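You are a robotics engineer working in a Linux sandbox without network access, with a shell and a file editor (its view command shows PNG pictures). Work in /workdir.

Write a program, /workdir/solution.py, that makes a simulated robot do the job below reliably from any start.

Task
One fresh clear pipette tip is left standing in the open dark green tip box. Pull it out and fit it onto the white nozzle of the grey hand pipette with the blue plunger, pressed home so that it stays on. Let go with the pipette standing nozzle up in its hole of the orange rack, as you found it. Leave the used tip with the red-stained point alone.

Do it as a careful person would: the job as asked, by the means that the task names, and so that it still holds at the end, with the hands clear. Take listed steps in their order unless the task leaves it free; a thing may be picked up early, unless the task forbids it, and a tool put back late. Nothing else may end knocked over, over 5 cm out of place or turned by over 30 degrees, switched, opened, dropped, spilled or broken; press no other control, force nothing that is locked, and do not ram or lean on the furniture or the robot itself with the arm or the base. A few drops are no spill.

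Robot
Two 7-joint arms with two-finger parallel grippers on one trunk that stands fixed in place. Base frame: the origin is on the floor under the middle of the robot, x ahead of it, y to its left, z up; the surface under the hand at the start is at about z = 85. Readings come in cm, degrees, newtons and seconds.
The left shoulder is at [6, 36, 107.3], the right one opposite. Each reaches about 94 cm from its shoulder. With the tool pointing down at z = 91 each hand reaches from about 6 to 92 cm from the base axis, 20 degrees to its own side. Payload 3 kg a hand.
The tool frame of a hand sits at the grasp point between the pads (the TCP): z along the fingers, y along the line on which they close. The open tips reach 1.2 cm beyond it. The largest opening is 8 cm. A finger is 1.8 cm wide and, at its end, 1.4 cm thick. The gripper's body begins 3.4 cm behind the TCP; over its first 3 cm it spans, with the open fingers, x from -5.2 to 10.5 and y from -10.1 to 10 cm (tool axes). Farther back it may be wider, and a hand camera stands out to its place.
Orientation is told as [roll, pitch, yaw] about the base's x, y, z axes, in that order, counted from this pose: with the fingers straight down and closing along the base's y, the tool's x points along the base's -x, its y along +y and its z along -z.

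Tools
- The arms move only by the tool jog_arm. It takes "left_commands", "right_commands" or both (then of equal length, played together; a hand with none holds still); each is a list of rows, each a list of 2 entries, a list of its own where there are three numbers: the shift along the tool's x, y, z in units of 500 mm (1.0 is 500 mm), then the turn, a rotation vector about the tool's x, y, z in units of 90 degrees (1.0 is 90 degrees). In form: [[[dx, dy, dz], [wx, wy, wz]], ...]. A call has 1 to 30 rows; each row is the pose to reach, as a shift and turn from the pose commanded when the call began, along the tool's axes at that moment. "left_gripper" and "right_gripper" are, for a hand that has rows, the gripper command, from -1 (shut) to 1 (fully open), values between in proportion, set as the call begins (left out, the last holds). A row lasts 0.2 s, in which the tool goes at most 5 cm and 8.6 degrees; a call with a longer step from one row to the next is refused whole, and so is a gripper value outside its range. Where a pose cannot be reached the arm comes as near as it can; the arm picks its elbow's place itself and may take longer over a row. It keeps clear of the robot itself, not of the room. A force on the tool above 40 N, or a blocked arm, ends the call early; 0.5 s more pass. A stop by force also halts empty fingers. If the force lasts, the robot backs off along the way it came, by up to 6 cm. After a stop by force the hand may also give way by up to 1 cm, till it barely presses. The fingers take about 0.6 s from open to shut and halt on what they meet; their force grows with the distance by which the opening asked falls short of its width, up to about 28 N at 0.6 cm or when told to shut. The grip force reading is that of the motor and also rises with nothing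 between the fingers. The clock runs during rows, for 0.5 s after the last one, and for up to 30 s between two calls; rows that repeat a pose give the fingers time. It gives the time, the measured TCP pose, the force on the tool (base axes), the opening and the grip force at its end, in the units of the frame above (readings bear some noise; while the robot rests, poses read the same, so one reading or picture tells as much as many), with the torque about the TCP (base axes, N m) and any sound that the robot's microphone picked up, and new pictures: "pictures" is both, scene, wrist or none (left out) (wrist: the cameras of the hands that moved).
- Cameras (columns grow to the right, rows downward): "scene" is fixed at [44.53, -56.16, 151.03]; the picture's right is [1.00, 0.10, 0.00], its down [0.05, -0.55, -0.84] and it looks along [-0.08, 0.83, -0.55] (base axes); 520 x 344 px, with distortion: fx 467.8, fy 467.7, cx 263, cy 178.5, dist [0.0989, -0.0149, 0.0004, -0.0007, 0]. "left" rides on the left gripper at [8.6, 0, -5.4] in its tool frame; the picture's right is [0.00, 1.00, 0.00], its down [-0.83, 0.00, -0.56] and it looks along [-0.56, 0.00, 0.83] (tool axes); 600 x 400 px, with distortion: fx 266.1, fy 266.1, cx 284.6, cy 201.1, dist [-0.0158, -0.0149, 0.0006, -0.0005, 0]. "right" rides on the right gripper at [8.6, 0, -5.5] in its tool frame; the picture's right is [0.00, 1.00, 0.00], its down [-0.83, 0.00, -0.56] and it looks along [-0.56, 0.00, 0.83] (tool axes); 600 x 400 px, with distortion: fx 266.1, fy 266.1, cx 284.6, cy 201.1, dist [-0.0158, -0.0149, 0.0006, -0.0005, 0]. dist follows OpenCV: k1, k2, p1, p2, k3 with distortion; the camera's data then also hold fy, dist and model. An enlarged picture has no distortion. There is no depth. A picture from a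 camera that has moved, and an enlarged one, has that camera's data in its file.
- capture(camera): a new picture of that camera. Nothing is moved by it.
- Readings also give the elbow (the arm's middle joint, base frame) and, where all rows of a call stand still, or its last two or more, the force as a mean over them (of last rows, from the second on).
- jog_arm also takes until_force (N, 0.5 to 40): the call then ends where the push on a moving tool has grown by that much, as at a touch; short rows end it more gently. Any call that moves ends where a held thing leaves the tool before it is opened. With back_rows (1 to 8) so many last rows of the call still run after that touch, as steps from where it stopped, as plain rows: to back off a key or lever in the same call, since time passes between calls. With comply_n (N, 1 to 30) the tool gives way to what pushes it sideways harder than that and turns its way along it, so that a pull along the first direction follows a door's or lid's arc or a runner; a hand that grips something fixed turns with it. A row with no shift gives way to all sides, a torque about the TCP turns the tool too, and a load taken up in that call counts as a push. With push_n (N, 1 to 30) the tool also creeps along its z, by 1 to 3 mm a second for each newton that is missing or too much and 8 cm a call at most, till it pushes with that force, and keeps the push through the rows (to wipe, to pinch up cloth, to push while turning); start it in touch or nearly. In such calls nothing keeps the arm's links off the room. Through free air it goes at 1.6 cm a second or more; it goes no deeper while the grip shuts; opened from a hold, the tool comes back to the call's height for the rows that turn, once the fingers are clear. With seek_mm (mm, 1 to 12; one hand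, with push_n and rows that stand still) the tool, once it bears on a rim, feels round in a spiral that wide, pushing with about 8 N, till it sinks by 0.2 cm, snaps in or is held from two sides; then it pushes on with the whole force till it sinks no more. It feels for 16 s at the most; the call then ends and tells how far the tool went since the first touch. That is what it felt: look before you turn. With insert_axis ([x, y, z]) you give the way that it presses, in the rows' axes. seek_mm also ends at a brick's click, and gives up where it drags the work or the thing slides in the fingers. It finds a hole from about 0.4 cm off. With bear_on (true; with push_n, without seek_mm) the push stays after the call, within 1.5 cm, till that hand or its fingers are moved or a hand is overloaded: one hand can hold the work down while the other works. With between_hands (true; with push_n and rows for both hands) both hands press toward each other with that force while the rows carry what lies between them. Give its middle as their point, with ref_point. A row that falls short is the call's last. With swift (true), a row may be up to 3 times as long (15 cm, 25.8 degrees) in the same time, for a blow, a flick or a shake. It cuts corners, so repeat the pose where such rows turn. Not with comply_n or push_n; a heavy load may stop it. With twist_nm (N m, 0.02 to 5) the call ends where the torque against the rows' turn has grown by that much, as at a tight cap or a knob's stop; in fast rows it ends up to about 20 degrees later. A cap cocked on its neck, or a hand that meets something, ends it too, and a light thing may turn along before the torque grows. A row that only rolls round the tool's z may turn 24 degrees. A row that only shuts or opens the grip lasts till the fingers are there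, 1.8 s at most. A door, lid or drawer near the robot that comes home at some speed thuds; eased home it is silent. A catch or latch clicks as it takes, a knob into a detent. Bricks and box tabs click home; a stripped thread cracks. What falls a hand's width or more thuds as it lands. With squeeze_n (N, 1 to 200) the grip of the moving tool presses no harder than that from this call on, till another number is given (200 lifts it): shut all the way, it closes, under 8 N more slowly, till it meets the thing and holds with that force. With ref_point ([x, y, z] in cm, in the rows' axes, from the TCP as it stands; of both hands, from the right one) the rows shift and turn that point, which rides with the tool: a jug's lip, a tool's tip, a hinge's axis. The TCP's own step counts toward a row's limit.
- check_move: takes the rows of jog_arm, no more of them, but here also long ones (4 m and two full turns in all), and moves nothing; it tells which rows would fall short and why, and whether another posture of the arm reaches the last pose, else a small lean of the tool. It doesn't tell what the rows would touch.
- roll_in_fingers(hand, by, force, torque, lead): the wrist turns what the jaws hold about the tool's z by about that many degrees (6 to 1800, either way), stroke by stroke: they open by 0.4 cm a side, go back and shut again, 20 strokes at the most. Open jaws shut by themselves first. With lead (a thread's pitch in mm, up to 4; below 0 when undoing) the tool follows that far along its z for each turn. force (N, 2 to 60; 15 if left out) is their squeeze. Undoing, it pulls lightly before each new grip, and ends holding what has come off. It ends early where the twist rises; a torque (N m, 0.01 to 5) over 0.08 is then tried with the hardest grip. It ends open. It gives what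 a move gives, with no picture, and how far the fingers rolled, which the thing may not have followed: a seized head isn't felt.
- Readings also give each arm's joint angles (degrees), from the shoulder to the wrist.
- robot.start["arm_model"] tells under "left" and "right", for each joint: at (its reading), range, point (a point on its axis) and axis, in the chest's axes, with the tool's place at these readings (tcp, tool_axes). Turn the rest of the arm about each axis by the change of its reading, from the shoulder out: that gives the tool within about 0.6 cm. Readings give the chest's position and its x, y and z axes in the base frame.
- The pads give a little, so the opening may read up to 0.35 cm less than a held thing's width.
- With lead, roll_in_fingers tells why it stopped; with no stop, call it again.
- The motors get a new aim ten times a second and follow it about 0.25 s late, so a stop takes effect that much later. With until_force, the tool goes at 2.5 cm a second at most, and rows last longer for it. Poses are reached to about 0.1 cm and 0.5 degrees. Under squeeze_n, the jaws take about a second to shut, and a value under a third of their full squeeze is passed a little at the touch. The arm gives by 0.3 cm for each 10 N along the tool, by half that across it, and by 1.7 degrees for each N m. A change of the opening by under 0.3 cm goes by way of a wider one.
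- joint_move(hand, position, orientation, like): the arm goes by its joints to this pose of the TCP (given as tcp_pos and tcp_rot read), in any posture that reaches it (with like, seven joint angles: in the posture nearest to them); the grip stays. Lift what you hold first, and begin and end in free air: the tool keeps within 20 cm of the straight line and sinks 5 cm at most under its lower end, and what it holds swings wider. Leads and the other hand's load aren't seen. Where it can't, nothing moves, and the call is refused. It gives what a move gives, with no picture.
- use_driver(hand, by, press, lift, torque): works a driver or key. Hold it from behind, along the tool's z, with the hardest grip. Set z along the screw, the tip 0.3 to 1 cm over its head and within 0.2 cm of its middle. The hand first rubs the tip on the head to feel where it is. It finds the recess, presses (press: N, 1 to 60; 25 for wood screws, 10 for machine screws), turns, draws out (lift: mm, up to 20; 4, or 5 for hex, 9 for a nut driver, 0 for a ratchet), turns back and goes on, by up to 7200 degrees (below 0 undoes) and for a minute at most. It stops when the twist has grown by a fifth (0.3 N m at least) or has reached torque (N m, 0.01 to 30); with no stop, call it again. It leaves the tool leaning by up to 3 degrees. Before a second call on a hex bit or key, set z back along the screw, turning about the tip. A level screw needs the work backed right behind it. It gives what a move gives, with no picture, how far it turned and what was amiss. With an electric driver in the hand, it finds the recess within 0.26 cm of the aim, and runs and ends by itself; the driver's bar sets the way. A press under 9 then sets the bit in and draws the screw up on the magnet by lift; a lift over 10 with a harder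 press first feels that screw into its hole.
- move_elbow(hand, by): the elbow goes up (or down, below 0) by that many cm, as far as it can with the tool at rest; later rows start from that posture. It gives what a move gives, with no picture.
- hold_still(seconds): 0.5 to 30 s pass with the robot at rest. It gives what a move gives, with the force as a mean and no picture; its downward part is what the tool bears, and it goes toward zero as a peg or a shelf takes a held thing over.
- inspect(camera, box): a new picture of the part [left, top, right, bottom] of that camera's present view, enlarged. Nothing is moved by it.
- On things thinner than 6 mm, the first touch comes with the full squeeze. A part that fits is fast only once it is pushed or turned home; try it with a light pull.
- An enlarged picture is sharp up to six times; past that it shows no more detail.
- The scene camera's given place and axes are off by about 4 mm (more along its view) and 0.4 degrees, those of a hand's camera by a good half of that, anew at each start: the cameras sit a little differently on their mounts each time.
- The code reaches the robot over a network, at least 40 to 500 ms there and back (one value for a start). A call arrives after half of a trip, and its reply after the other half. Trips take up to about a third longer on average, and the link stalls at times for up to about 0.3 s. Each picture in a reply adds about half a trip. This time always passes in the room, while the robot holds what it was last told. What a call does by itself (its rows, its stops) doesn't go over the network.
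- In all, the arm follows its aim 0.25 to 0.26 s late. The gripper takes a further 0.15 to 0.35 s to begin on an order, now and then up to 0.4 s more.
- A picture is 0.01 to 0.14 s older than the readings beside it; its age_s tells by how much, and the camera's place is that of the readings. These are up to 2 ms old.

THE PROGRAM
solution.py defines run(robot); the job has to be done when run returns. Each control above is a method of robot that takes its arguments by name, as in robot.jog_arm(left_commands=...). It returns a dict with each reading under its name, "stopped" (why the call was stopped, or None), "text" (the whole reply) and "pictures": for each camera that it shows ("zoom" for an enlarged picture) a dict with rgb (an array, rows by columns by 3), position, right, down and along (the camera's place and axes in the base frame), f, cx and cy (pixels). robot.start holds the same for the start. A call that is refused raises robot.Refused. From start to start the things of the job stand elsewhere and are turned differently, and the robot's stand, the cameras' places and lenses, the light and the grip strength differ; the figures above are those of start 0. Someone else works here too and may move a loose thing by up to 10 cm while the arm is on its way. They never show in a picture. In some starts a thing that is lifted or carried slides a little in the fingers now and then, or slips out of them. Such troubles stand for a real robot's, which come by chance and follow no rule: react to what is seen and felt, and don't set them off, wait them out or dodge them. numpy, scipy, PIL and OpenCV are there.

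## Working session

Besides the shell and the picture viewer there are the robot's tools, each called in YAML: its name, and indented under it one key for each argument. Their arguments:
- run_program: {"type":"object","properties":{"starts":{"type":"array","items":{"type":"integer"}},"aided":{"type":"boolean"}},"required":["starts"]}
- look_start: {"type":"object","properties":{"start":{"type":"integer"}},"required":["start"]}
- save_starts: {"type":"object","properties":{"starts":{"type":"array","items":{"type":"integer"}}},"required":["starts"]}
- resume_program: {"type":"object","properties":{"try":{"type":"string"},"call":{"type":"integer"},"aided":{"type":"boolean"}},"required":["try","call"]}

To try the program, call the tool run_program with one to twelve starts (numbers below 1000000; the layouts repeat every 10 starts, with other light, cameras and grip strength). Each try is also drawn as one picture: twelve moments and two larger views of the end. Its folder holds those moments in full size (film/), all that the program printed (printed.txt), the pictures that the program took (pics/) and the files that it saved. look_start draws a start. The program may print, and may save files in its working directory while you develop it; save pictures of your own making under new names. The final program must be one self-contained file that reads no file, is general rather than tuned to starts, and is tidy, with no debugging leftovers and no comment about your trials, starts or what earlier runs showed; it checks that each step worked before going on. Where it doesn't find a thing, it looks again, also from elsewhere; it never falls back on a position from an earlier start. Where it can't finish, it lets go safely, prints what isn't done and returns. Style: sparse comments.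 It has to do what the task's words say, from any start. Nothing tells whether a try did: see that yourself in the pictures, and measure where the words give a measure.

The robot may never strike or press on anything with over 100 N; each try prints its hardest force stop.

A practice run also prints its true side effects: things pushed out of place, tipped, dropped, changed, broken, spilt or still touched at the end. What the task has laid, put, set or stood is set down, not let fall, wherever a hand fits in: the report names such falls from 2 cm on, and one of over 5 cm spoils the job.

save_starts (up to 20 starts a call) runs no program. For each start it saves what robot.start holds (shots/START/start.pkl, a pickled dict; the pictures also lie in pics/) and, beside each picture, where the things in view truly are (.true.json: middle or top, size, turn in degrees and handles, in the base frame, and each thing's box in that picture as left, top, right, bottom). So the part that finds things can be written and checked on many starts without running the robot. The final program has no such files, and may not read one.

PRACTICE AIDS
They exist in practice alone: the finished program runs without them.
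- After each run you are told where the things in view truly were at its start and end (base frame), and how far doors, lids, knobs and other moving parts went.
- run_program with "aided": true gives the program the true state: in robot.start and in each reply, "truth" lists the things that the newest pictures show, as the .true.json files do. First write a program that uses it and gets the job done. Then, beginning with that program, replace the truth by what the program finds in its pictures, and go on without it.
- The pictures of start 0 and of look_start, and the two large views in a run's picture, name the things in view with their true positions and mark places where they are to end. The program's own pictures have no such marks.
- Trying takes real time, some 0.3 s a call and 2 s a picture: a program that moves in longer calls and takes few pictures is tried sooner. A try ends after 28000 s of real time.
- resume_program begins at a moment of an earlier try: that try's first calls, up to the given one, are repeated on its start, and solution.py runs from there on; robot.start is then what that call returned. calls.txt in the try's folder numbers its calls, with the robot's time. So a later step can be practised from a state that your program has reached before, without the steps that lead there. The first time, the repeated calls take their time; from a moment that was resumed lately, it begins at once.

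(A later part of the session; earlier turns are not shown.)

View /workdir/dev/m0.png

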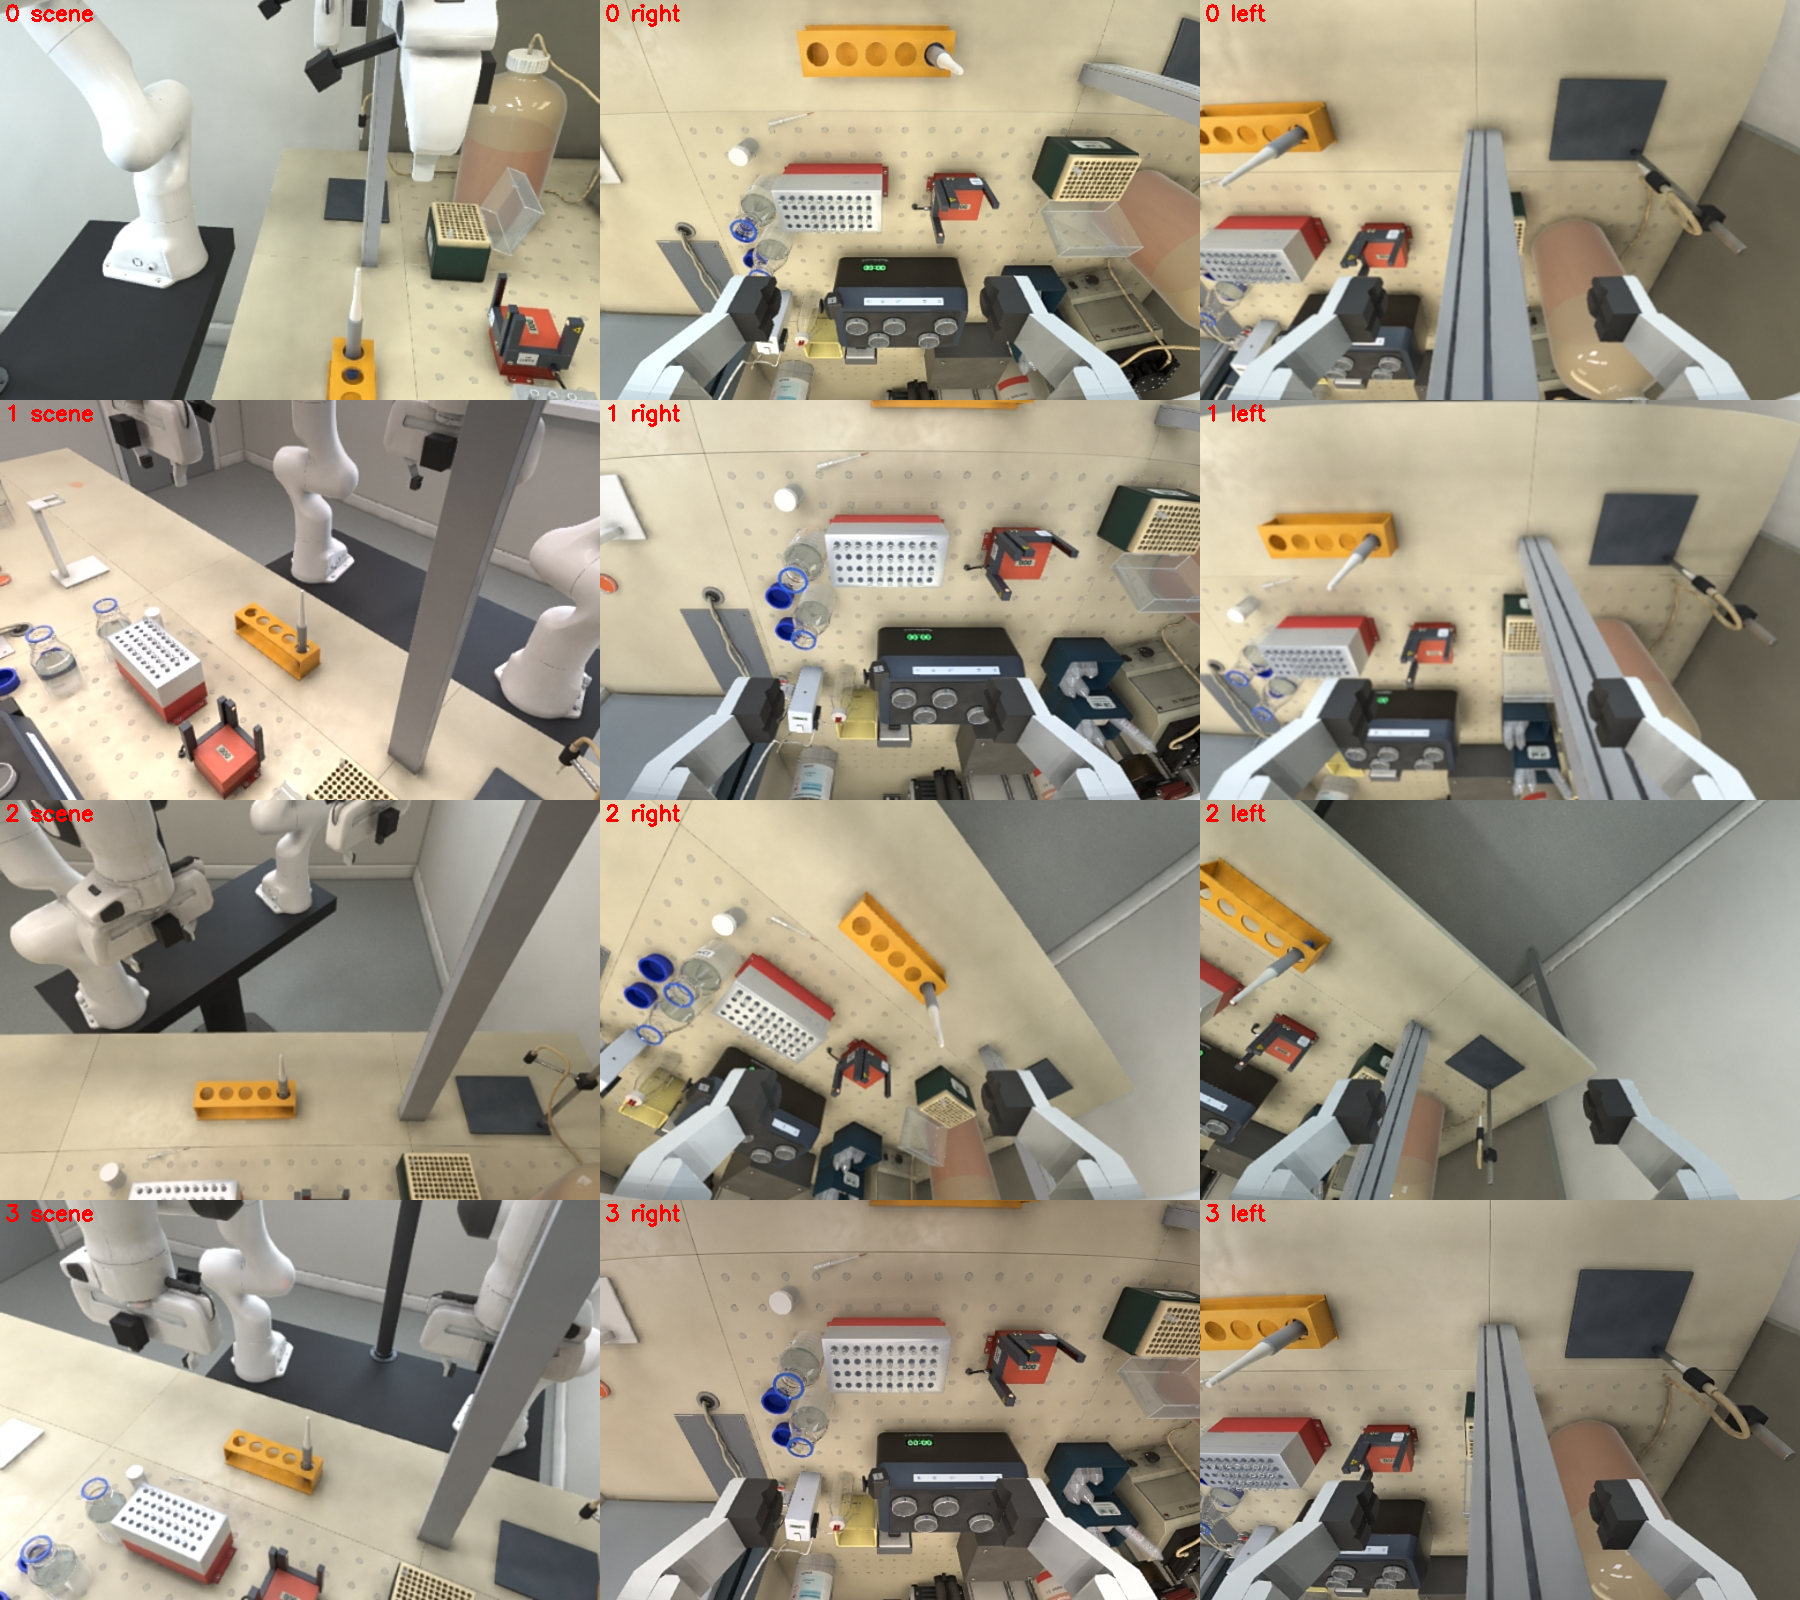

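View /workdir/dev/m1.png

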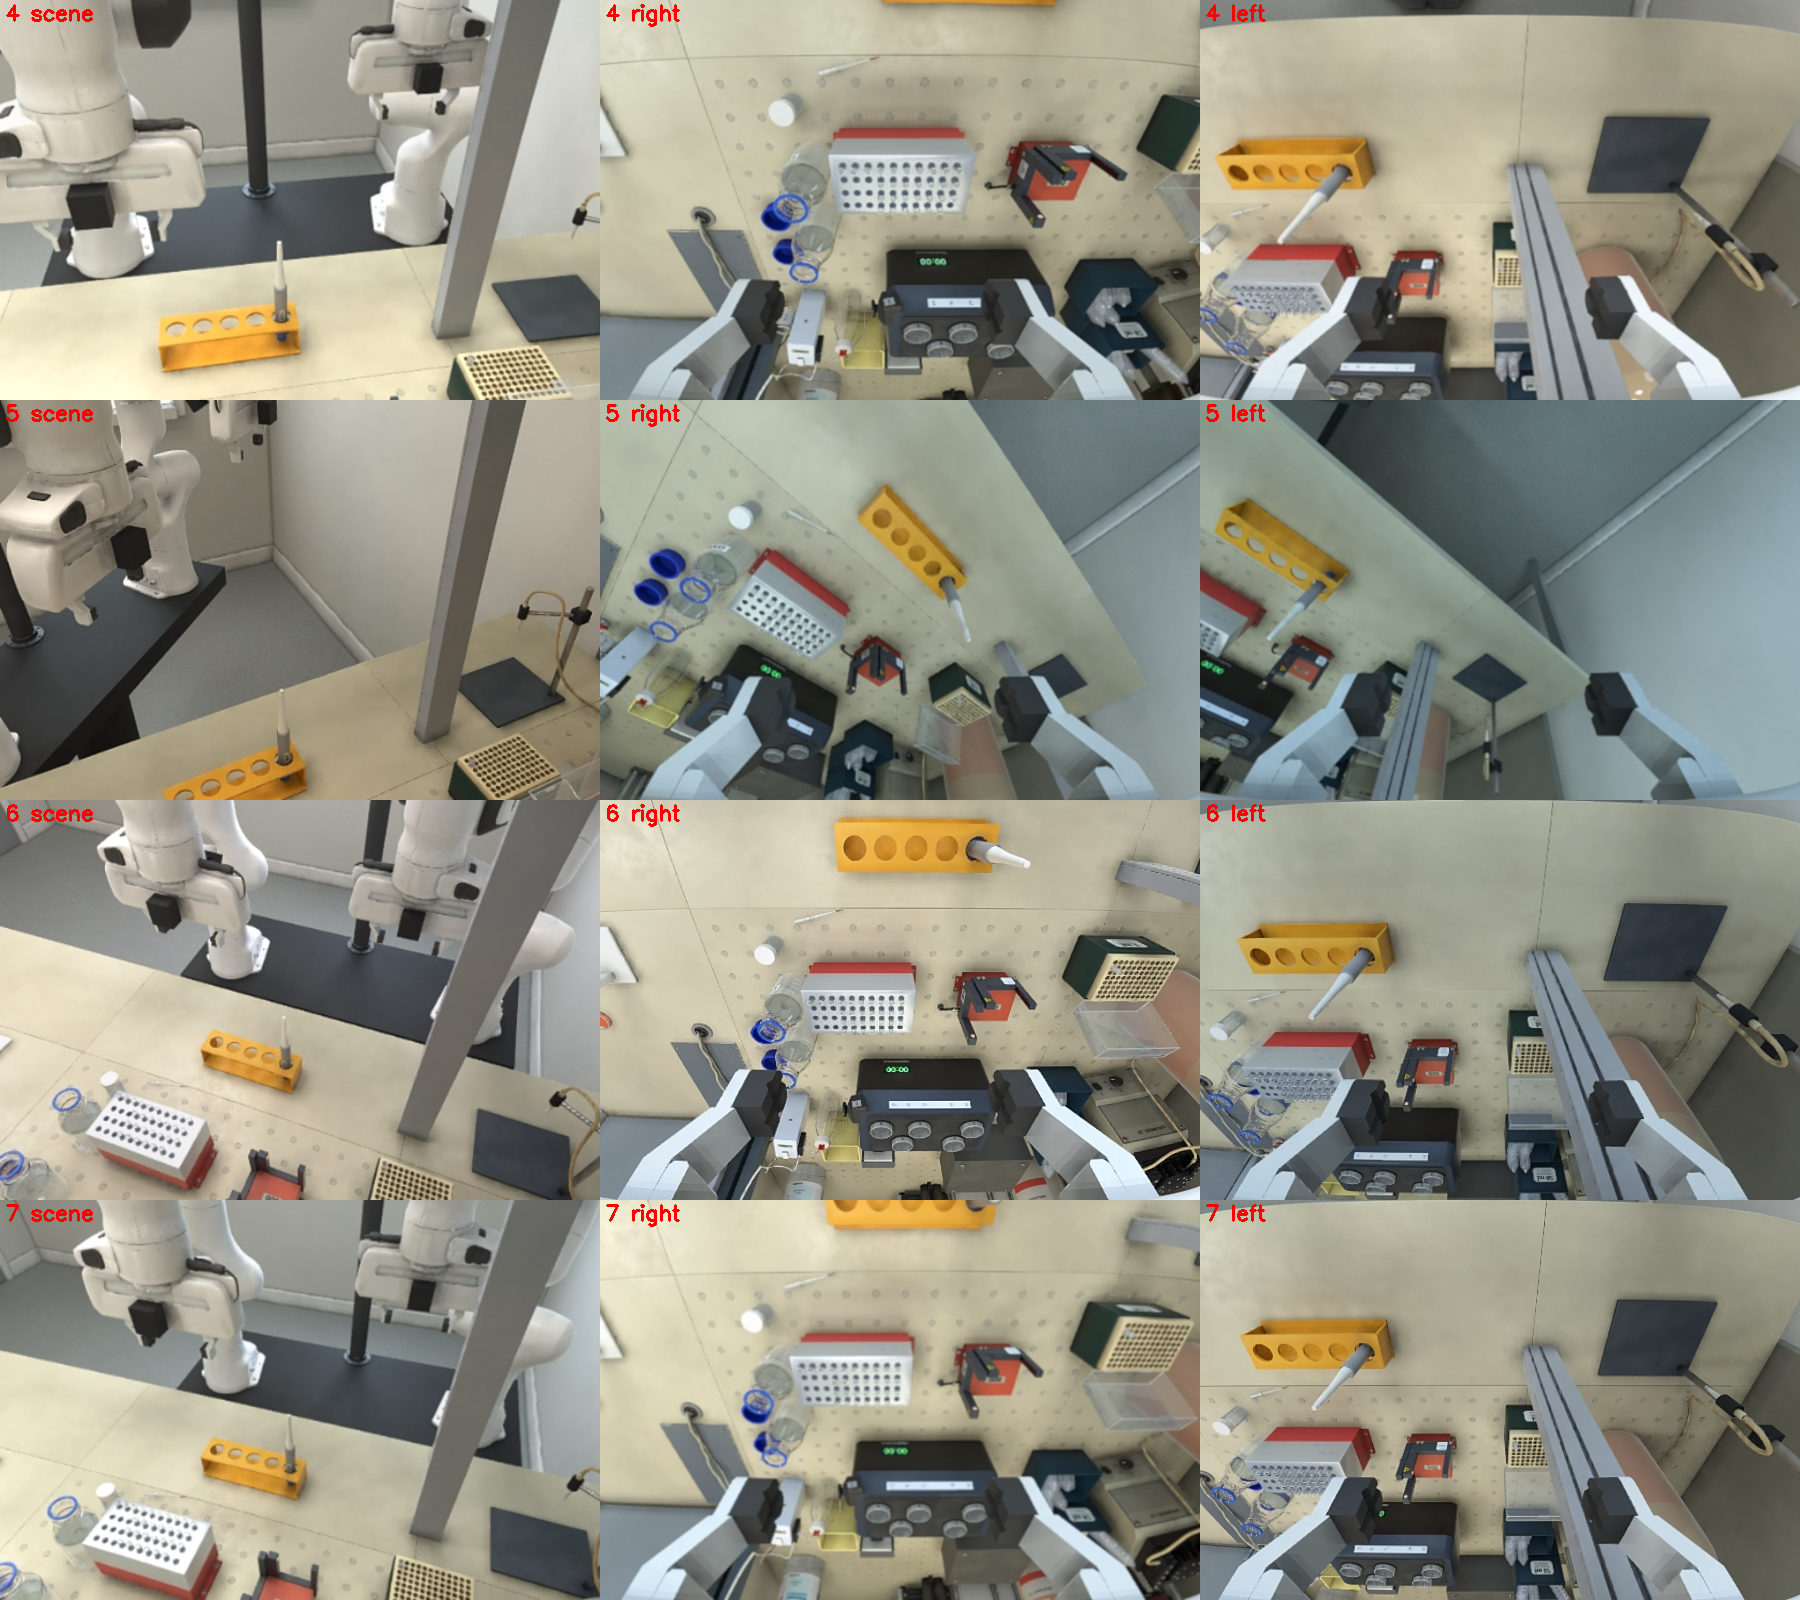

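View /workdir/dev/m2.png

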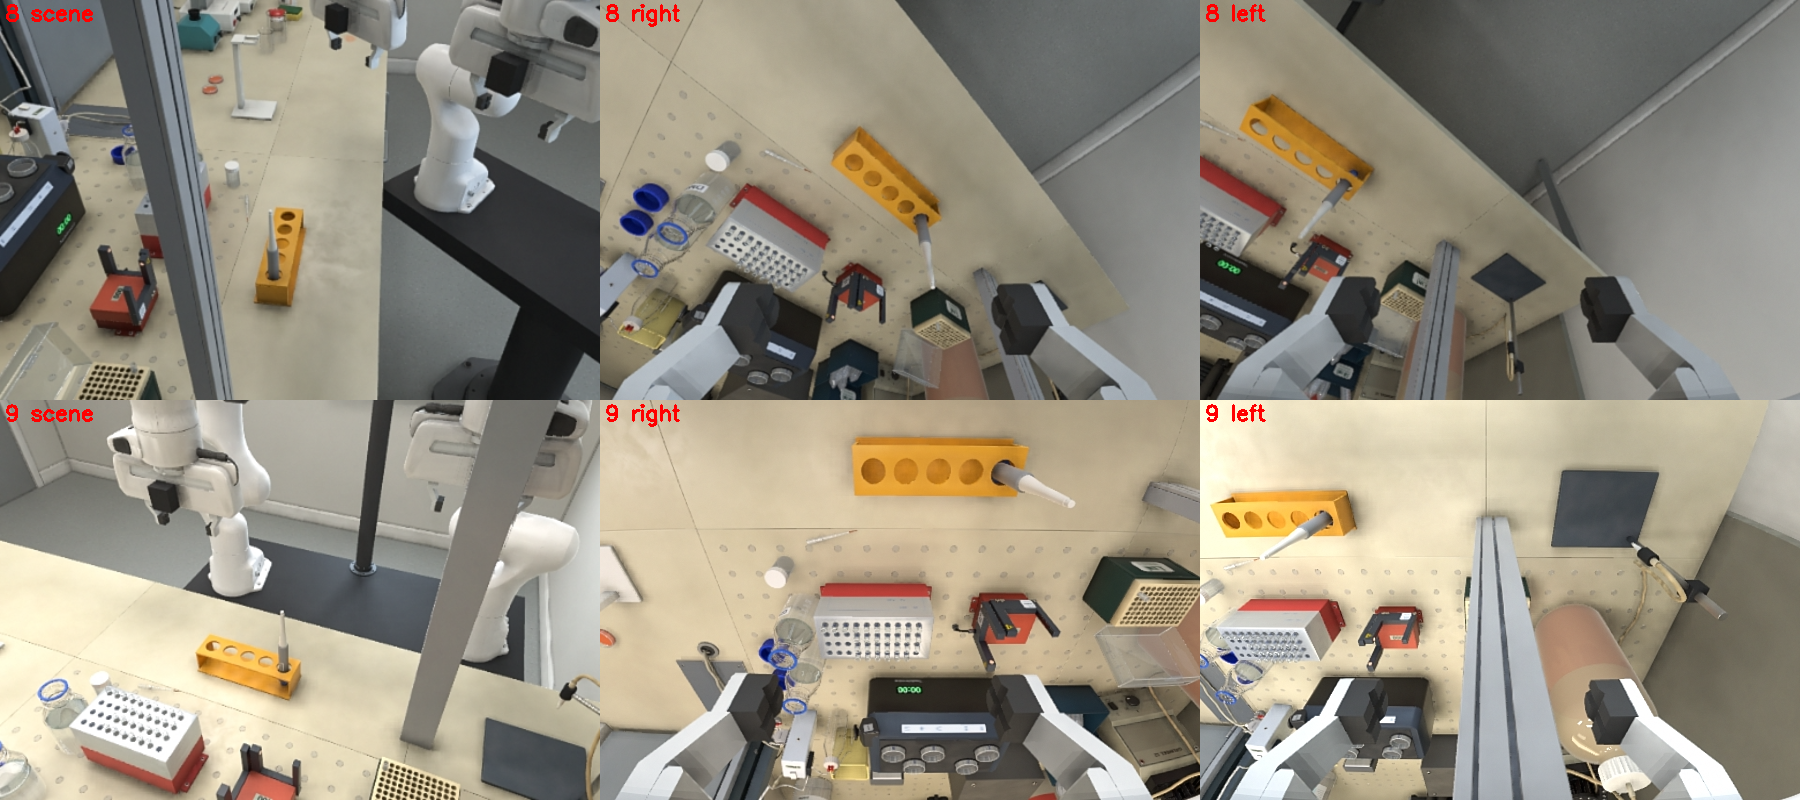

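```bash
cd /workdir; cat > dev/tr.py <<'E'
import json,glob,pickle
for s in range(20):
    d={}
    for f in glob.glob(f'shots/{s}/pics/*.true.json'):
        for t in json.load(open(f))['things']:
            if 'vial' in t['name'] and 'rack' not in t['name']: continue
            d[t['name']]=t
    st=pickle.load(open(f'shots/{s}/start.pkl','rb'))
    print(s, st['left_tcp_pos'],st['right_tcp_pos'],st['left_tcp_rot'],st['right_tcp_rot'],st['chest position'],[ (c,p['f'],p['cx'],p['rgb'].shape) for c,p in st['pictures'].items()])
    for k,t in d.items(): print('   ',k,t.get('centre'),t.get('size'),t.get('yaw'),t.get('tilt'),t.get('foot_top_z'))
E
python3 dev/tr.py
```

```text
0 [40.14, 27.24, 124.56] [50.64, -8.99, 127.97] [0.0, 0.0, 0.0] [0.0, 0.0, 0.0] [0.0, 0.01, 107.29] [('scene', 467.8, 263.0, (344, 520, 3)), ('right', 266.1, 284.6, (400, 600, 3)), ('left', 266.1, 284.6, (400, 600, 3))]
    hand pipette [46.0, -1.6, 96.7] [3.4, 3.4, 18.3] -90.0 0 [87.6, 105.9]
    fresh pipette tip [62.2, 23.0, 91.2] [1.0, 1.0, 8.8] -90.0 180 [86.8, 95.6]
    tube rack [46.0, -10.0, 87.7] [22.0, 7.2, 5.5] -90.0 0 [85.0, 90.5]
    vial rack [70.1, -18.5, 93.0] [18.6, 9.2, 5.7] -90.0 0 [90.2, 95.9]
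    carboy cap [75.5, 46.7, 103.4] [7.0, 7.0, 34.4] -90.0 0 [86.2, 120.6]
1 [37.06, 17.69, 129.09] [60.13, -18.93, 128.38] [0.0, 0.0, 0.0] [0.0, 0.0, 0.0] [0.01, -0.0, 107.29] [('scene', 370.7, 263.0, (344, 520, 3)), ('right', 266.1, 284.6, (400, 600, 3)), ('left', 266.1, 284.6, (400, 600, 3))]
    hand pipette [46.0, -1.6, 96.7] [3.4, 3.4, 18.3] -90.0 0 [87.6, 105.9]
    vial rack [70.1, -18.5, 93.0] [18.6, 9.2, 5.7] -90.0 0 [90.2, 95.9]
    sample pot cap [61.9, -34.6, 90.1] [3.4, 3.4, 1.2] -90.0 0 [89.5, 90.7]
    glass bottle [71.4, -32.7, 92.1] [7.0, 7.0, 14.3] -86.0 0 [85.0, 99.3]
    used pipette tip [56.7, -25.7, 85.3] [1.0, 1.0, 8.8] -160.0 93 [84.4, 86.2]
    sample pot [61.9, -34.6, 87.7] [3.2, 3.2, 5.4] -90.0 0 [85.0, 90.4]
    tube rack [46.0, -10.0, 87.7] [22.0, 7.2, 5.5] -90.0 0 [85.0, 90.5]
    fresh pipette tip [62.2, 23.0, 91.2] [1.0, 1.0, 8.8] -90.0 180 [86.8, 95.6]
2 [55.46, 8.14, 129.57] [48.95, -34.76, 127.59] [0.0, 0.0, 0.0] [0.0, 0.0, 0.0] [-0.0, -0.0, 107.29] [('scene', 370.9, 263.0, (344, 520, 3)), ('right', 266.1, 284.6, (400, 600, 3)), ('left', 266.1, 284.6, (400, 600, 3))]
    hand pipette [66.8, -26.6, 96.7] [3.4, 3.4, 18.3] -135.0 0 [87.6, 105.9]
    tube rack [60.8, -32.5, 87.7] [22.0, 7.2, 5.5] -135.0 0 [85.0, 90.5]
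3 [41.57, 25.03, 122.37] [59.92, -18.79, 126.94] [0.0, 0.0, 0.0] [0.0, 0.0, 0.0] [-0.01, -0.0, 107.32] [('scene', 368.0, 263.0, (344, 520, 3)), ('right', 266.1, 284.6, (400, 600, 3)), ('left', 266.1, 284.6, (400, 600, 3))]
    hand pipette [46.0, -1.6, 96.7] [3.4, 3.4, 18.3] -90.0 0 [87.6, 105.9]
4 [35.59, 20.42, 120.8] [60.39, -20.78, 120.95] [0.0, 0.0, 0.0] [0.0, 0.0, 0.0] [0.0, 0.01, 107.3] [('scene', 467.8, 263.0, (344, 520, 3)), ('right', 266.1, 284.6, (400, 600, 3)), ('left', 266.1, 284.6, (400, 600, 3))]
    hand pipette [46.0, -1.6, 96.7] [3.4, 3.4, 18.3] -90.0 0 [87.6, 105.9]
5 [48.08, 6.55, 130.03] [50.41, -37.69, 127.31] [0.0, 0.0, 0.0] [0.0, 0.0, 0.0] [0.01, -0.01, 107.29] [('scene', 454.0, 263.0, (344, 520, 3)), ('right', 266.1, 284.6, (400, 600, 3)), ('left', 266.1, 284.6, (400, 600, 3))]
    hand pipette [66.8, -26.6, 96.7] [3.4, 3.4, 18.3] -135.0 0 [87.6, 105.9]
    tube rack [60.8, -32.5, 87.7] [22.0, 7.2, 5.5] -135.0 0 [85.0, 90.5]
    sample pot cap [54.7, -61.1, 90.1] [3.4, 3.4, 1.2] -135.0 0 [89.5, 90.7]
    vial rack [71.8, -55.6, 93.0] [18.6, 9.2, 5.7] -135.0 0 [90.2, 95.9]
    used pipette tip [57.3, -51.2, 85.3] [1.0, 1.0, 8.8] 155.0 93 [84.4, 86.2]
6 [37.28, 17.24, 122.87] [51.18, -14.32, 126.59] [0.0, 0.0, 0.0] [0.0, 0.0, -0.1] [-0.0, 0.0, 107.32] [('scene', 371.1, 263.0, (344, 520, 3)), ('right', 266.1, 284.6, (400, 600, 3)), ('left', 266.1, 284.6, (400, 600, 3))]
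    hand pipette [46.0, -1.6, 96.7] [3.4, 3.4, 18.3] -90.0 0 [87.6, 105.9]
    vial rack [70.1, -18.5, 93.0] [18.6, 9.2, 5.7] -90.0 0 [90.2, 95.9]
    fresh pipette tip [62.2, 23.0, 91.2] [1.0, 1.0, 8.8] -90.0 180 [86.8, 95.6]
    tube rack [46.0, -10.0, 87.7] [22.0, 7.2, 5.5] -90.0 0 [85.0, 90.5]
    sample pot cap [61.9, -34.6, 90.1] [3.4, 3.4, 1.2] -90.0 0 [89.5, 90.7]
    used pipette tip [56.7, -25.7, 85.3] [1.0, 1.0, 8.8] -160.0 93 [84.4, 86.2]
    tip box [64.6, 28.2, 89.5] [12.8, 9.2, 9.0] -90.0 0 [85.0, 94.0]
7 [37.18, 17.41, 124.44] [57.28, -13.52, 126.98] [0.0, 0.0, 0.0] [0.0, 0.0, 0.0] [0.01, 0.01, 107.3] [('scene', 377.9, 263.0, (344, 520, 3)), ('right', 266.1, 284.6, (400, 600, 3)), ('left', 266.1, 284.6, (400, 600, 3))]
    hand pipette [46.0, -1.6, 96.7] [3.4, 3.4, 18.3] -90.0 0 [87.6, 105.9]
8 [48.51, 0.94, 130.09] [43.7, -33.41, 125.13] [0.0, 0.0, 0.0] [0.0, 0.0, 0.0] [0.01, 0.01, 107.3] [('scene', 461.2, 263.0, (344, 520, 3)), ('right', 266.1, 284.6, (400, 600, 3)), ('left', 266.1, 284.6, (400, 600, 3))]
    hand pipette [66.8, -26.6, 96.7] [3.4, 3.4, 18.3] -135.0 0 [87.6, 105.9]
    tube rack [60.8, -32.5, 87.7] [22.0, 7.2, 5.5] -135.0 0 [85.0, 90.5]
9 [41.09, 25.78, 129.87] [48.81, -16.83, 122.66] [0.0, 0.0, 0.0] [0.0, 0.0, 0.0] [0.01, 0.01, 107.3] [('scene', 377.6, 263.0, (344, 520, 3)), ('right', 266.1, 284.6, (400, 600, 3)), ('left', 266.1, 284.6, (400, 600, 3))]
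    hand pipette [46.0, -1.6, 96.7] [3.4, 3.4, 18.3] -90.0 0 [87.6, 105.9]
    tube rack [46.0, -10.0, 87.7] [22.0, 7.2, 5.5] -90.0 0 [85.0, 90.5]
10 [37.32, 17.1, 121.24] [52.5, -16.27, 122.85] [0.0, 0.0, 0.0] [0.0, 0.0, 0.0] [0.02, -0.0, 107.29] [('scene', 467.8, 263.0, (344, 520, 3)), ('right', 266.1, 284.6, (400, 600, 3)), ('left', 266.1, 284.6, (400, 600, 3))]
    hand pipette [46.0, -1.6, 96.7] [3.4, 3.4, 18.3] -90.0 0 [87.6, 105.9]
    vial rack [70.1, -18.5, 93.0] [18.6, 9.2, 5.7] -90.0 0 [90.2, 95.9]
    tube rack [46.0, -10.0, 87.7] [22.0, 7.2, 5.5] -90.0 0 [85.0, 90.5]
    fresh pipette tip [62.2, 23.0, 91.2] [1.0, 1.0, 8.8] -90.0 180 [86.8, 95.6]
    sample pot cap [61.9, -34.6, 90.1] [3.4, 3.4, 1.2] -90.0 0 [89.5, 90.7]
    used pipette tip [56.7, -25.7, 85.3] [1.0, 1.0, 8.8] -160.0 93 [84.4, 86.2]
11 [39.74, 27.83, 124.93] [60.99, -13.53, 123.41] [0.0, 0.0, 0.0] [0.0, 0.0, 0.0] [-0.01, 0.01, 107.31] [('scene', 364.1, 263.0, (344, 520, 3)), ('right', 266.1, 284.6, (400, 600, 3)), ('left', 266.1, 284.6, (400, 600, 3))]
    hand pipette [46.0, -1.6, 96.7] [3.4, 3.4, 18.3] -90.0 0 [87.6, 105.9]
12 [57.52, 1.84, 120.62] [41.72, -34.81, 124.29] [0.0, 0.0, 0.0] [0.0, 0.0, 0.0] [0.01, 0.0, 107.29] [('scene', 467.8, 263.0, (344, 520, 3)), ('right', 266.1, 284.6, (400, 600, 3)), ('left', 266.1, 284.6, (400, 600, 3))]
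    hand pipette [66.8, -26.6, 96.7] [3.4, 3.4, 18.3] -135.0 0 [87.6, 105.9]
    tube rack [60.8, -32.5, 87.7] [22.0, 7.2, 5.5] -135.0 0 [85.0, 90.5]
    sample pot cap [54.7, -61.1, 90.1] [3.4, 3.4, 1.2] -135.0 0 [89.5, 90.7]
13 [41.35, 25.36, 128.82] [49.69, -19.29, 120.89] [0.0, 0.0, 0.0] [0.0, 0.0, 0.0] [-0.01, 0.0, 107.31] [('scene', 467.8, 263.0, (344, 520, 3)), ('right', 266.1, 284.6, (400, 600, 3)), ('left', 266.1, 284.6, (400, 600, 3))]
    hand pipette [46.0, -1.6, 96.7] [3.4, 3.4, 18.3] -90.0 0 [87.6, 105.9]
    vial rack [70.1, -18.5, 93.0] [18.6, 9.2, 5.7] -90.0 0 [90.2, 95.9]
    tube rack [46.0, -10.0, 87.7] [22.0, 7.2, 5.5] -90.0 0 [85.0, 90.5]
    sample pot cap [61.9, -34.6, 90.1] [3.4, 3.4, 1.2] -90.0 0 [89.5, 90.7]
    used pipette tip [56.7, -25.7, 85.3] [1.0, 1.0, 8.8] -160.0 93 [84.4, 86.2]
    sample pot [61.9, -34.6, 87.7] [3.2, 3.2, 5.4] -90.0 0 [85.0, 90.4]
14 [39.48, 28.19, 122.95] [47.69, -8.94, 126.79] [0.0, 0.0, 0.0] [0.0, 0.0, 0.0] [-0.01, 0.02, 107.31] [('scene', 370.6, 263.0, (344, 520, 3)), ('right', 266.1, 284.6, (400, 600, 3)), ('left', 266.1, 284.6, (400, 600, 3))]
    hand pipette [46.0, -1.6, 96.7] [3.4, 3.4, 18.3] -90.0 0 [87.6, 105.9]
    fresh pipette tip [62.2, 23.0, 91.2] [1.0, 1.0, 8.8] -90.0 180 [86.8, 95.6]
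    tube rack [46.0, -10.0, 87.7] [22.0, 7.2, 5.5] -90.0 0 [85.0, 90.5]
    dispensing stand [46.0, 47.5, 98.0] [17.0, 14.0, 26.0] -90.0 0 [85.0, 111.0]
15 [60.09, 11.2, 120.36] [51.43, -46.62, 129.76] [0.0, 0.0, 0.0] [0.0, 0.0, 0.0] [-0.02, -0.02, 107.3] [('scene', 467.8, 263.0, (344, 520, 3)), ('right', 266.1, 284.6, (400, 600, 3)), ('left', 266.1, 284.6, (400, 600, 3))]
    hand pipette [66.8, -26.6, 96.7] [3.4, 3.4, 18.3] -135.0 0 [87.6, 105.9]
    sample pot cap [54.7, -61.1, 90.1] [3.4, 3.4, 1.2] -135.0 0 [89.5, 90.7]
    vial rack [71.8, -55.6, 93.0] [18.6, 9.2, 5.7] -135.0 0 [90.2, 95.9]
    sample pot [54.7, -61.1, 87.7] [3.2, 3.2, 5.4] -135.0 0 [85.0, 90.4]
16 [35.83, 20.04, 126.42] [45.85, -15.82, 127.95] [0.0, 0.0, 0.0] [0.0, 0.0, 0.0] [0.02, -0.0, 107.3] [('scene', 390.1, 263.0, (344, 520, 3)), ('right', 266.1, 284.6, (400, 600, 3)), ('left', 266.1, 284.6, (400, 600, 3))]
    hand pipette [46.0, -1.6, 96.7] [3.4, 3.4, 18.3] -90.0 0 [87.6, 105.9]
    tube rack [46.0, -10.0, 87.7] [22.0, 7.2, 5.5] -90.0 0 [85.0, 90.5]
17 [36.26, 19.3, 127.65] [65.05, -22.54, 121.57] [0.0, 0.0, 0.0] [0.0, 0.0, 0.0] [-0.01, 0.0, 107.31] [('scene', 367.4, 263.0, (344, 520, 3)), ('right', 266.1, 284.6, (400, 600, 3)), ('left', 266.1, 284.6, (400, 600, 3))]
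    hand pipette [46.0, -1.6, 96.7] [3.4, 3.4, 18.3] -90.0 0 [87.6, 105.9]
18 [56.37, 0.96, 122.96] [40.51, -38.35, 123.97] [0.0, 0.0, 0.0] [0.0, 0.0, 0.0] [0.01, -0.0, 107.3] [('scene', 413.1, 263.0, (344, 520, 3)), ('right', 266.1, 284.6, (400, 600, 3)), ('left', 266.1, 284.6, (400, 600, 3))]
    hand pipette [66.8, -26.6, 96.7] [3.4, 3.4, 18.3] -135.0 0 [87.6, 105.9]
    tube rack [60.8, -32.5, 87.7] [22.0, 7.2, 5.5] -135.0 0 [85.0, 90.5]
    sample pot cap [54.7, -61.2, 90.1] [3.4, 3.4, 1.2] -135.0 0 [89.5, 90.7]
    used pipette tip [57.3, -51.2, 85.3] [1.0, 1.0, 8.8] 155.0 93 [84.4, 86.2]
19 [35.54, 20.55, 125.07] [46.96, -12.23, 129.26] [0.0, 0.0, 0.0] [0.0, 0.0, 0.0] [-0.01, 0.01, 107.3] [('scene', 467.8, 263.0, (344, 520, 3)), ('right', 266.1, 284.6, (400, 600, 3)), ('left', 266.1, 284.6, (400, 600, 3))]
    hand pipette [46.0, -1.6, 96.7] [3.4, 3.4, 18.3] -90.0 0 [87.6, 105.9]
    tube rack [46.0, -10.0, 87.7] [22.0, 7.2, 5.5] -90.0 0 [85.0, 90.5]
    fresh pipette tip [62.2, 23.0, 91.2] [1.0, 1.0, 8.8] -90.0 180 [86.8, 95.6]
    vial rack [70.1, -18.5, 93.0] [18.6, 9.2, 5.7] -90.0 0 [90.2, 95.9]
```

look_start:
  start: 2

```text
t: 0.0
left_tcp_pos: [55.46, 8.14, 129.57]
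left_tcp_rot: [0.0, 0.0, 0.0]
left_force: [-0.1, 0.3, 0.3]
left_ft_torque: [0.0, -0.02, 0.0]
left_gripper_width: 8.02
left_finger_force: 0.0
left_joint angles: [24.7, 4.3, 5.0, 79.9, -0.4, 95.8, 29.7]
left_elbow: [15.11, 30.95, 138.24]
right_tcp_pos: [48.95, -34.76, 127.59]
right_tcp_rot: [0.0, 0.0, 0.0]
right_force: [0.0, -0.2, 0.2]
right_ft_torque: [-0.04, 0.0, 0.02]
right_gripper_width: 8.01
right_finger_force: 0.0
right_joint angles: [4.4, -22.0, -2.1, 111.4, -0.8, 90.5, 2.4]
right_elbow: [2.06, -36.5, 139.65]
chest position: [-0.0, -0.0, 107.29]
chest axes: [[1.0, 0.0002, 0.0], [-0.0002, 1.0, 0.0], [0.0, 0.0, 1.0]]
pictures: runs/002_start2/pics/000_scene.png, runs/002_start2/pics/000_right.png, runs/002_start2/pics/000_left.png
```

```bash
cd /workdir; cat > dev/crop.py <<'E'
import pickle,numpy as np,cv2
def proj(p,X):
    R=np.array([p['right'],p['down'],p['along']],float)
    K=np.array([[p['f'],0,p['cx']],[0,p.get('fy',p['f']),p['cy']],[0,0,1]])
    Xc=(np.atleast_2d(X)-np.array(p['position']))@R.T
    return cv2.projectPoints(Xc,np.zeros(3),np.zeros(3),K,np.array(p.get('dist',[0]*5),float))[0][:,0]
rows=[]
for c in ['scene','right']:
  for base in (0,5):
    r=[]
    for s in range(base,base+5):
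        st=pickle.load(open(f'shots/{s}/start.pkl','rb'))
        X=np.array([62.2,23,95.]) if s%10 not in (2,5,8) else np.array([95.6,-20.7,95])
        p=st['pictures'][c]; u=proj(p,X)[0]
        M=np.array([[4,0,180-4*u[0]],[0,4,180-4*u[1]]])
        im=cv2.warpAffine(p['rgb'][:,:,::-1],M,(360,360),flags=cv2.INTER_CUBIC)
        cv2.circle(im,(180,180),25,(0,0,255),1)
        cv2.putText(im,f'{s} {c}',(5,20),0,0.7,(0,0,255),2)
        r.append(im)
    rows.append(np.hstack(r))
cv2.imwrite('dev/c.png',np.vstack(rows))
E
python3 dev/crop.py
```

```text
(no output)
```

View /workdir/dev/c.png

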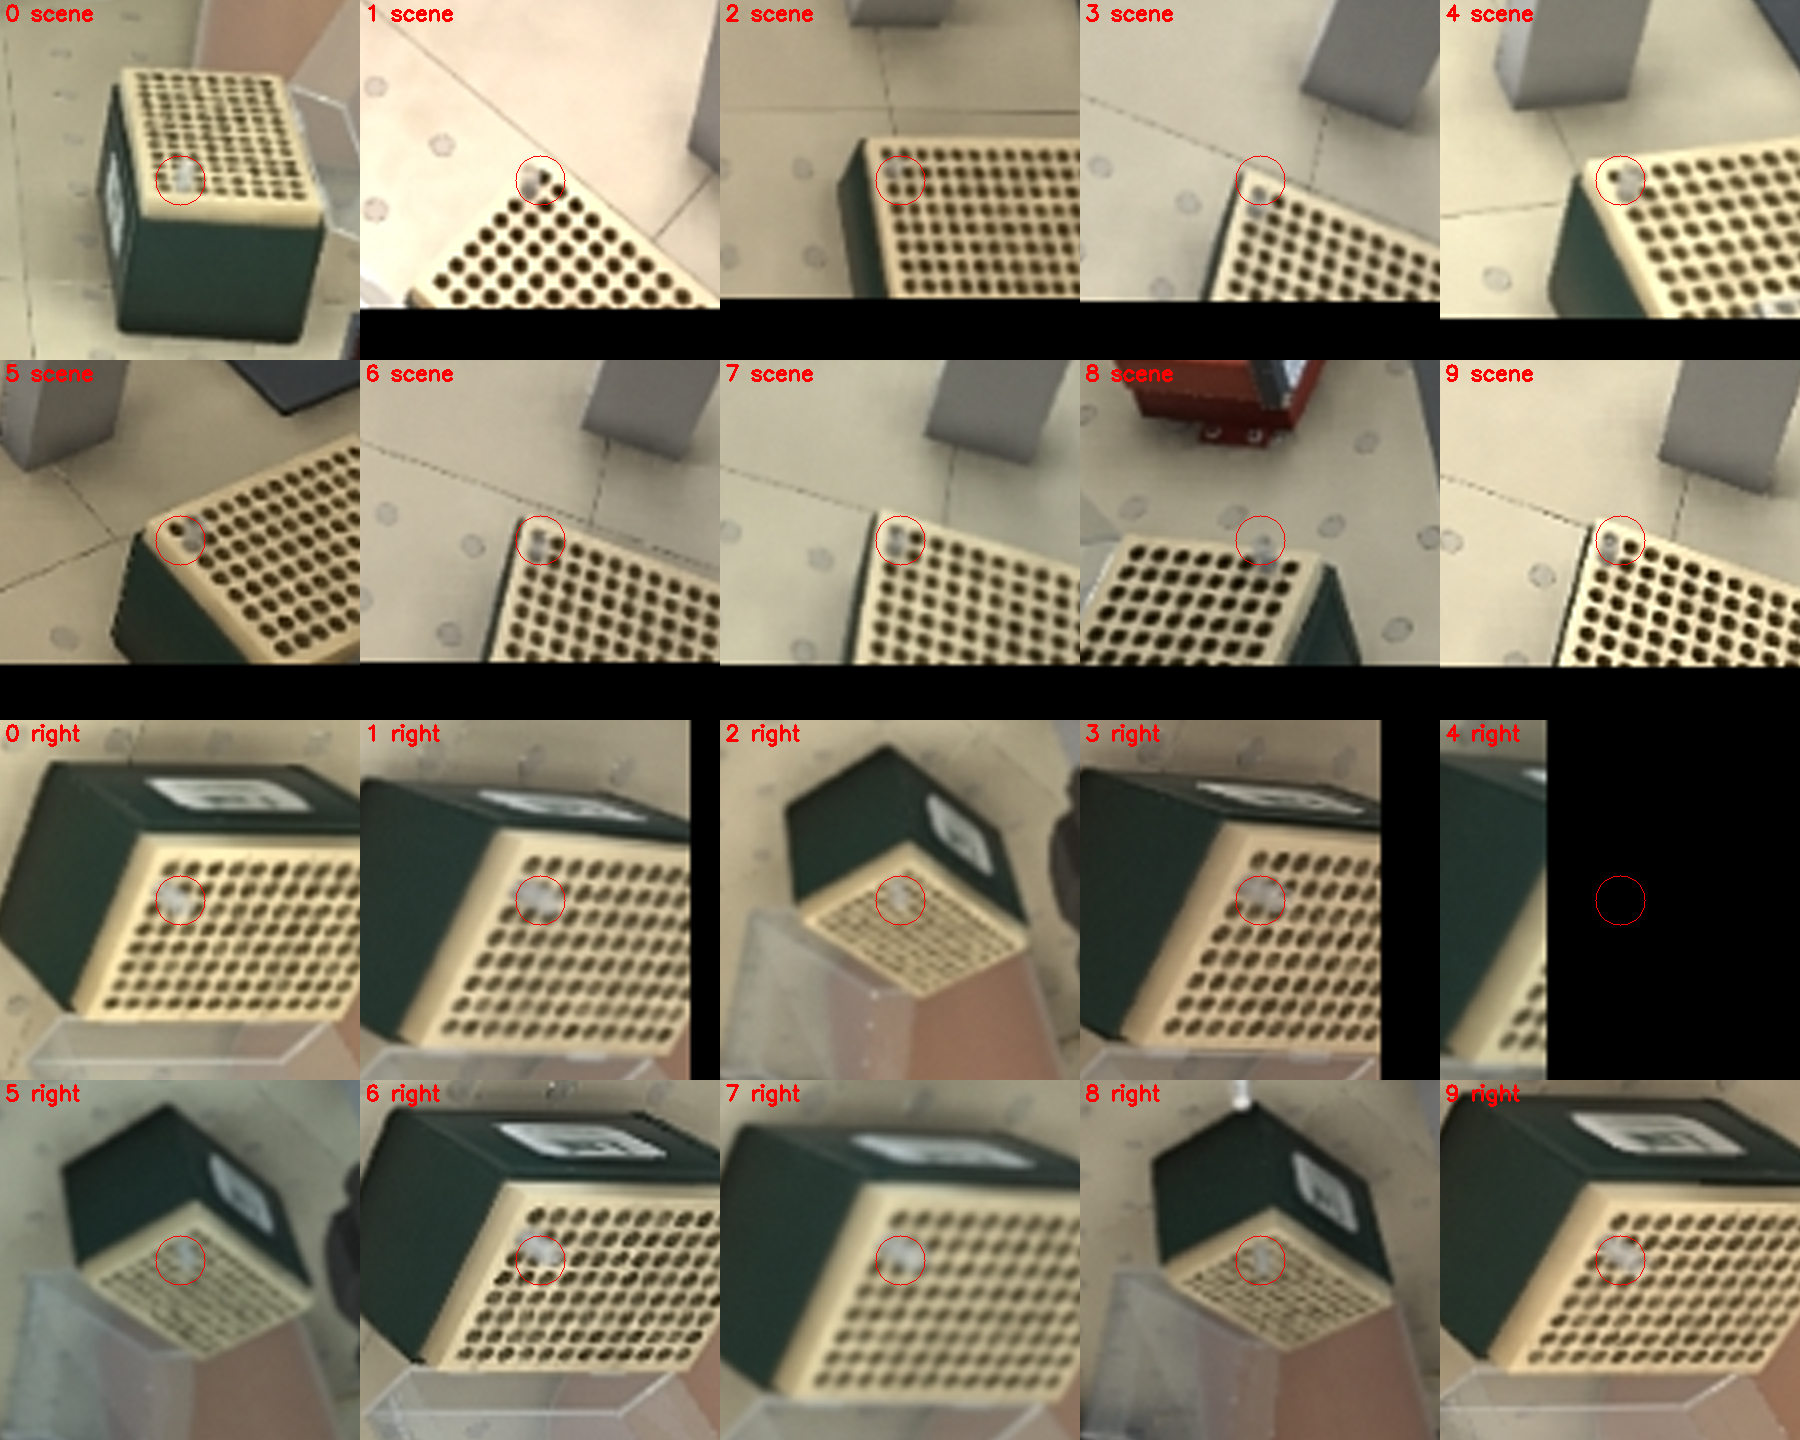

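```bash
cd /workdir; cat > dev/base.py <<'E'
import numpy as np, cv2, pickle
from scipy.spatial.transform import Rotation as Rot
R0=np.diag([-1.,1.,-1.])
def unit(v):
    v=np.asarray(v,float); return v/np.linalg.norm(v)
def rpy2R(r): return Rot.from_euler('xyz',r,degrees=True).as_matrix()@R0
def R2rpy(R):
    import warnings
    with warnings.catch_warnings():
        warnings.simplefilter('ignore')
        return [float(a) for a in Rot.from_matrix(R@R0).as_euler('xyz',degrees=True)]
def frame(z,x):
    z=unit(z); x=np.asarray(x,float); x=unit(x-z*(x@z)); return np.column_stack([x,np.cross(z,x),z])
def level(az,dip=0,up=1):
    a,d=np.radians([az,dip]); return frame([np.cos(a)*np.cos(d),np.sin(a)*np.cos(d),-np.sin(d)],[0,0,up])
class Bot:
    def __init__(s,robot):
        s.r=robot; s.last=robot.start; s.cmd={}; s.log=[]
        for h in ('left','right'): s.sync(h)
    def pose(s,h): return np.array(s.last[h+'_tcp_pos'],float),rpy2R(s.last[h+'_tcp_rot'])
    def sync(s,h): s.cmd[h]=s.pose(h)
    def show(s,h,tag=''):
        l=s.last; print(tag,h,'t',l['t'],l[h+'_tcp_pos'],l[h+'_tcp_rot'],'F',l[h+'_force'],l[h+'_ft_torque'],'w',l[h+'_gripper_width'],l[h+'_finger_force'],'q',l[h+'_joint angles'],'el',l[h+'_elbow'],l['stopped'])
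    def go(s,h,p=None,R=None,step=3.,turn=7.,grip=None,hold=0,**kw):
        p0,Ra=s.cmd[h]; p=p0 if p is None else np.asarray(p,float); R=Ra if R is None else R
        w=Rot.from_matrix(Ra.T@R).as_rotvec()
        n=int(max(1,np.ceil(np.linalg.norm(p-p0)/step),np.ceil(np.degrees(np.linalg.norm(w))/turn)))
        path=[(p0+(p-p0)*k/n,Ra@Rot.from_rotvec(w*k/n).as_matrix()) for k in range(1,n+1)]+[(p,R)]*hold
        while path:
            part,path=path[:30],path[30:]
            pc,Rc=s.cmd[h]
            rows=[[(Rc.T@(a-pc)/50).tolist(),(Rot.from_matrix(Rc.T@b).as_rotvec()/(np.pi/2)).tolist()] for a,b in part]
            a={h+'_commands':rows}
            if grip is not None: a[h+'_gripper']=grip/4-1
            s.last=s.r.jog_arm(**a,**kw); s.cmd[h]=part[-1]
            if s.last['stopped']: s.sync(h); break
        s.show(h,'go')
        return s.last
    def jm(s,h,p,R,like=None):
        kw={} if like is None else {'like':[float(a) for a in like]}
        s.last=s.r.joint_move(hand=h,position=[float(a) for a in p],orientation=R2rpy(R),**kw); s.sync(h); s.show(h,'jm')
    def keep(s,name,pic,rep=None):
        s.log.append((name,pic,{k:v for k,v in s.last.items() if k!='pictures'},(rep or {}).get('truth')))
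        cv2.imwrite(f'x_{name}.png',pic['rgb'][:,:,::-1]); pickle.dump(s.log,open('log.pkl','wb')); return pic
    def cap(s,c,name):
        r=s.r.capture(camera=c); return s.keep(name,r['pictures'][c],r)
    def zoom(s,c,pic,X,w,h,name):
        u=proj(pic,X)[0]; H,W=pic['rgb'].shape[:2]
        l=int(np.clip(u[0]-w/2,0,W-w)); t=int(np.clip(u[1]-h/2,0,H-h))
        r=s.r.inspect(camera=c,box=[l,t,l+w,t+h]); return s.keep(name,r['pictures']['zoom'],r)
def proj(p,X):
    R=np.array([p['right'],p['down'],p['along']],float)
    K=np.array([[p['f'],0,p['cx']],[0,p.get('fy',p['f']),p['cy']],[0,0,1]],float)
    Xc=(np.atleast_2d(np.asarray(X,float))-np.array(p['position']))@R.T
    return cv2.projectPoints(Xc,np.zeros(3),np.zeros(3),K,np.array(p.get('dist',[0]*5),float))[0][:,0]
def ray(p,uv):
    R=np.array([p['right'],p['down'],p['along']],float)
    K=np.array([[p['f'],0,p['cx']],[0,p.get('fy',p['f']),p['cy']],[0,0,1]],float)
    n=cv2.undistortPoints(np.asarray(uv,float).reshape(-1,1,2),K,np.array(p.get('dist',[0]*5),float))[:,0]
    d=np.c_[n,np.ones(len(n))]@R
    return d/np.linalg.norm(d,axis=1,keepdims=True)
E
cat > dev/e1.py <<'E'
def run(robot):
    b=Bot(robot); P=robot.start['pictures']
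    print(robot.start['truth'])
    z=b.zoom('scene',P['scene'],[46,-1.6,95],90,120,'s_pip')
    print({k:(v.shape if k=='rgb' else v) for k,v in z.items()})
    b.go('right',[37,-1.6,120]); b.go('right',[37,-1.6,106],rpy2R([0,-20,0]))
    p=b.cap('right','r1')
    z=b.zoom('right',p,[46,-1.6,89],150,100,'r1z')
    print({k:(v.shape if k=='rgb' else v) for k,v in z.items()})
    b.go('right',[38,-1.6,104],rpy2R([0,-55,0]))
    p=b.cap('right','r2')
    b.zoom('right',p,[46,-1.6,90],150,100,'r2z')
    b.zoom('right',p,[46,-1.6,104],150,100,'r2y')
    b.go('right',[37,-1.6,120],rpy2R([0,0,0]))
    b.go('right',[52,0,125],rpy2R([0,0,45]))
    p=b.cap('right','r3')
    b.go('right',[57,8,112],rpy2R([0,-10,60]))
    p=b.cap('right','r4')
    b.zoom('right',p,[62.2,23,95],100,100,'r4z')
    b.go('right',[52,0,125],rpy2R([0,0,45]))
    b.go('right',[45,-20,130],rpy2R([0,-50,30]))
    p=b.cap('right','r5')
    b.go('right',[45,-20,135],rpy2R([0,-85,30]))
    p=b.cap('right','r6')
    print(b.last['text'])
E
cat dev/base.py dev/e1.py > solution.py
```

```text
(no output)
```

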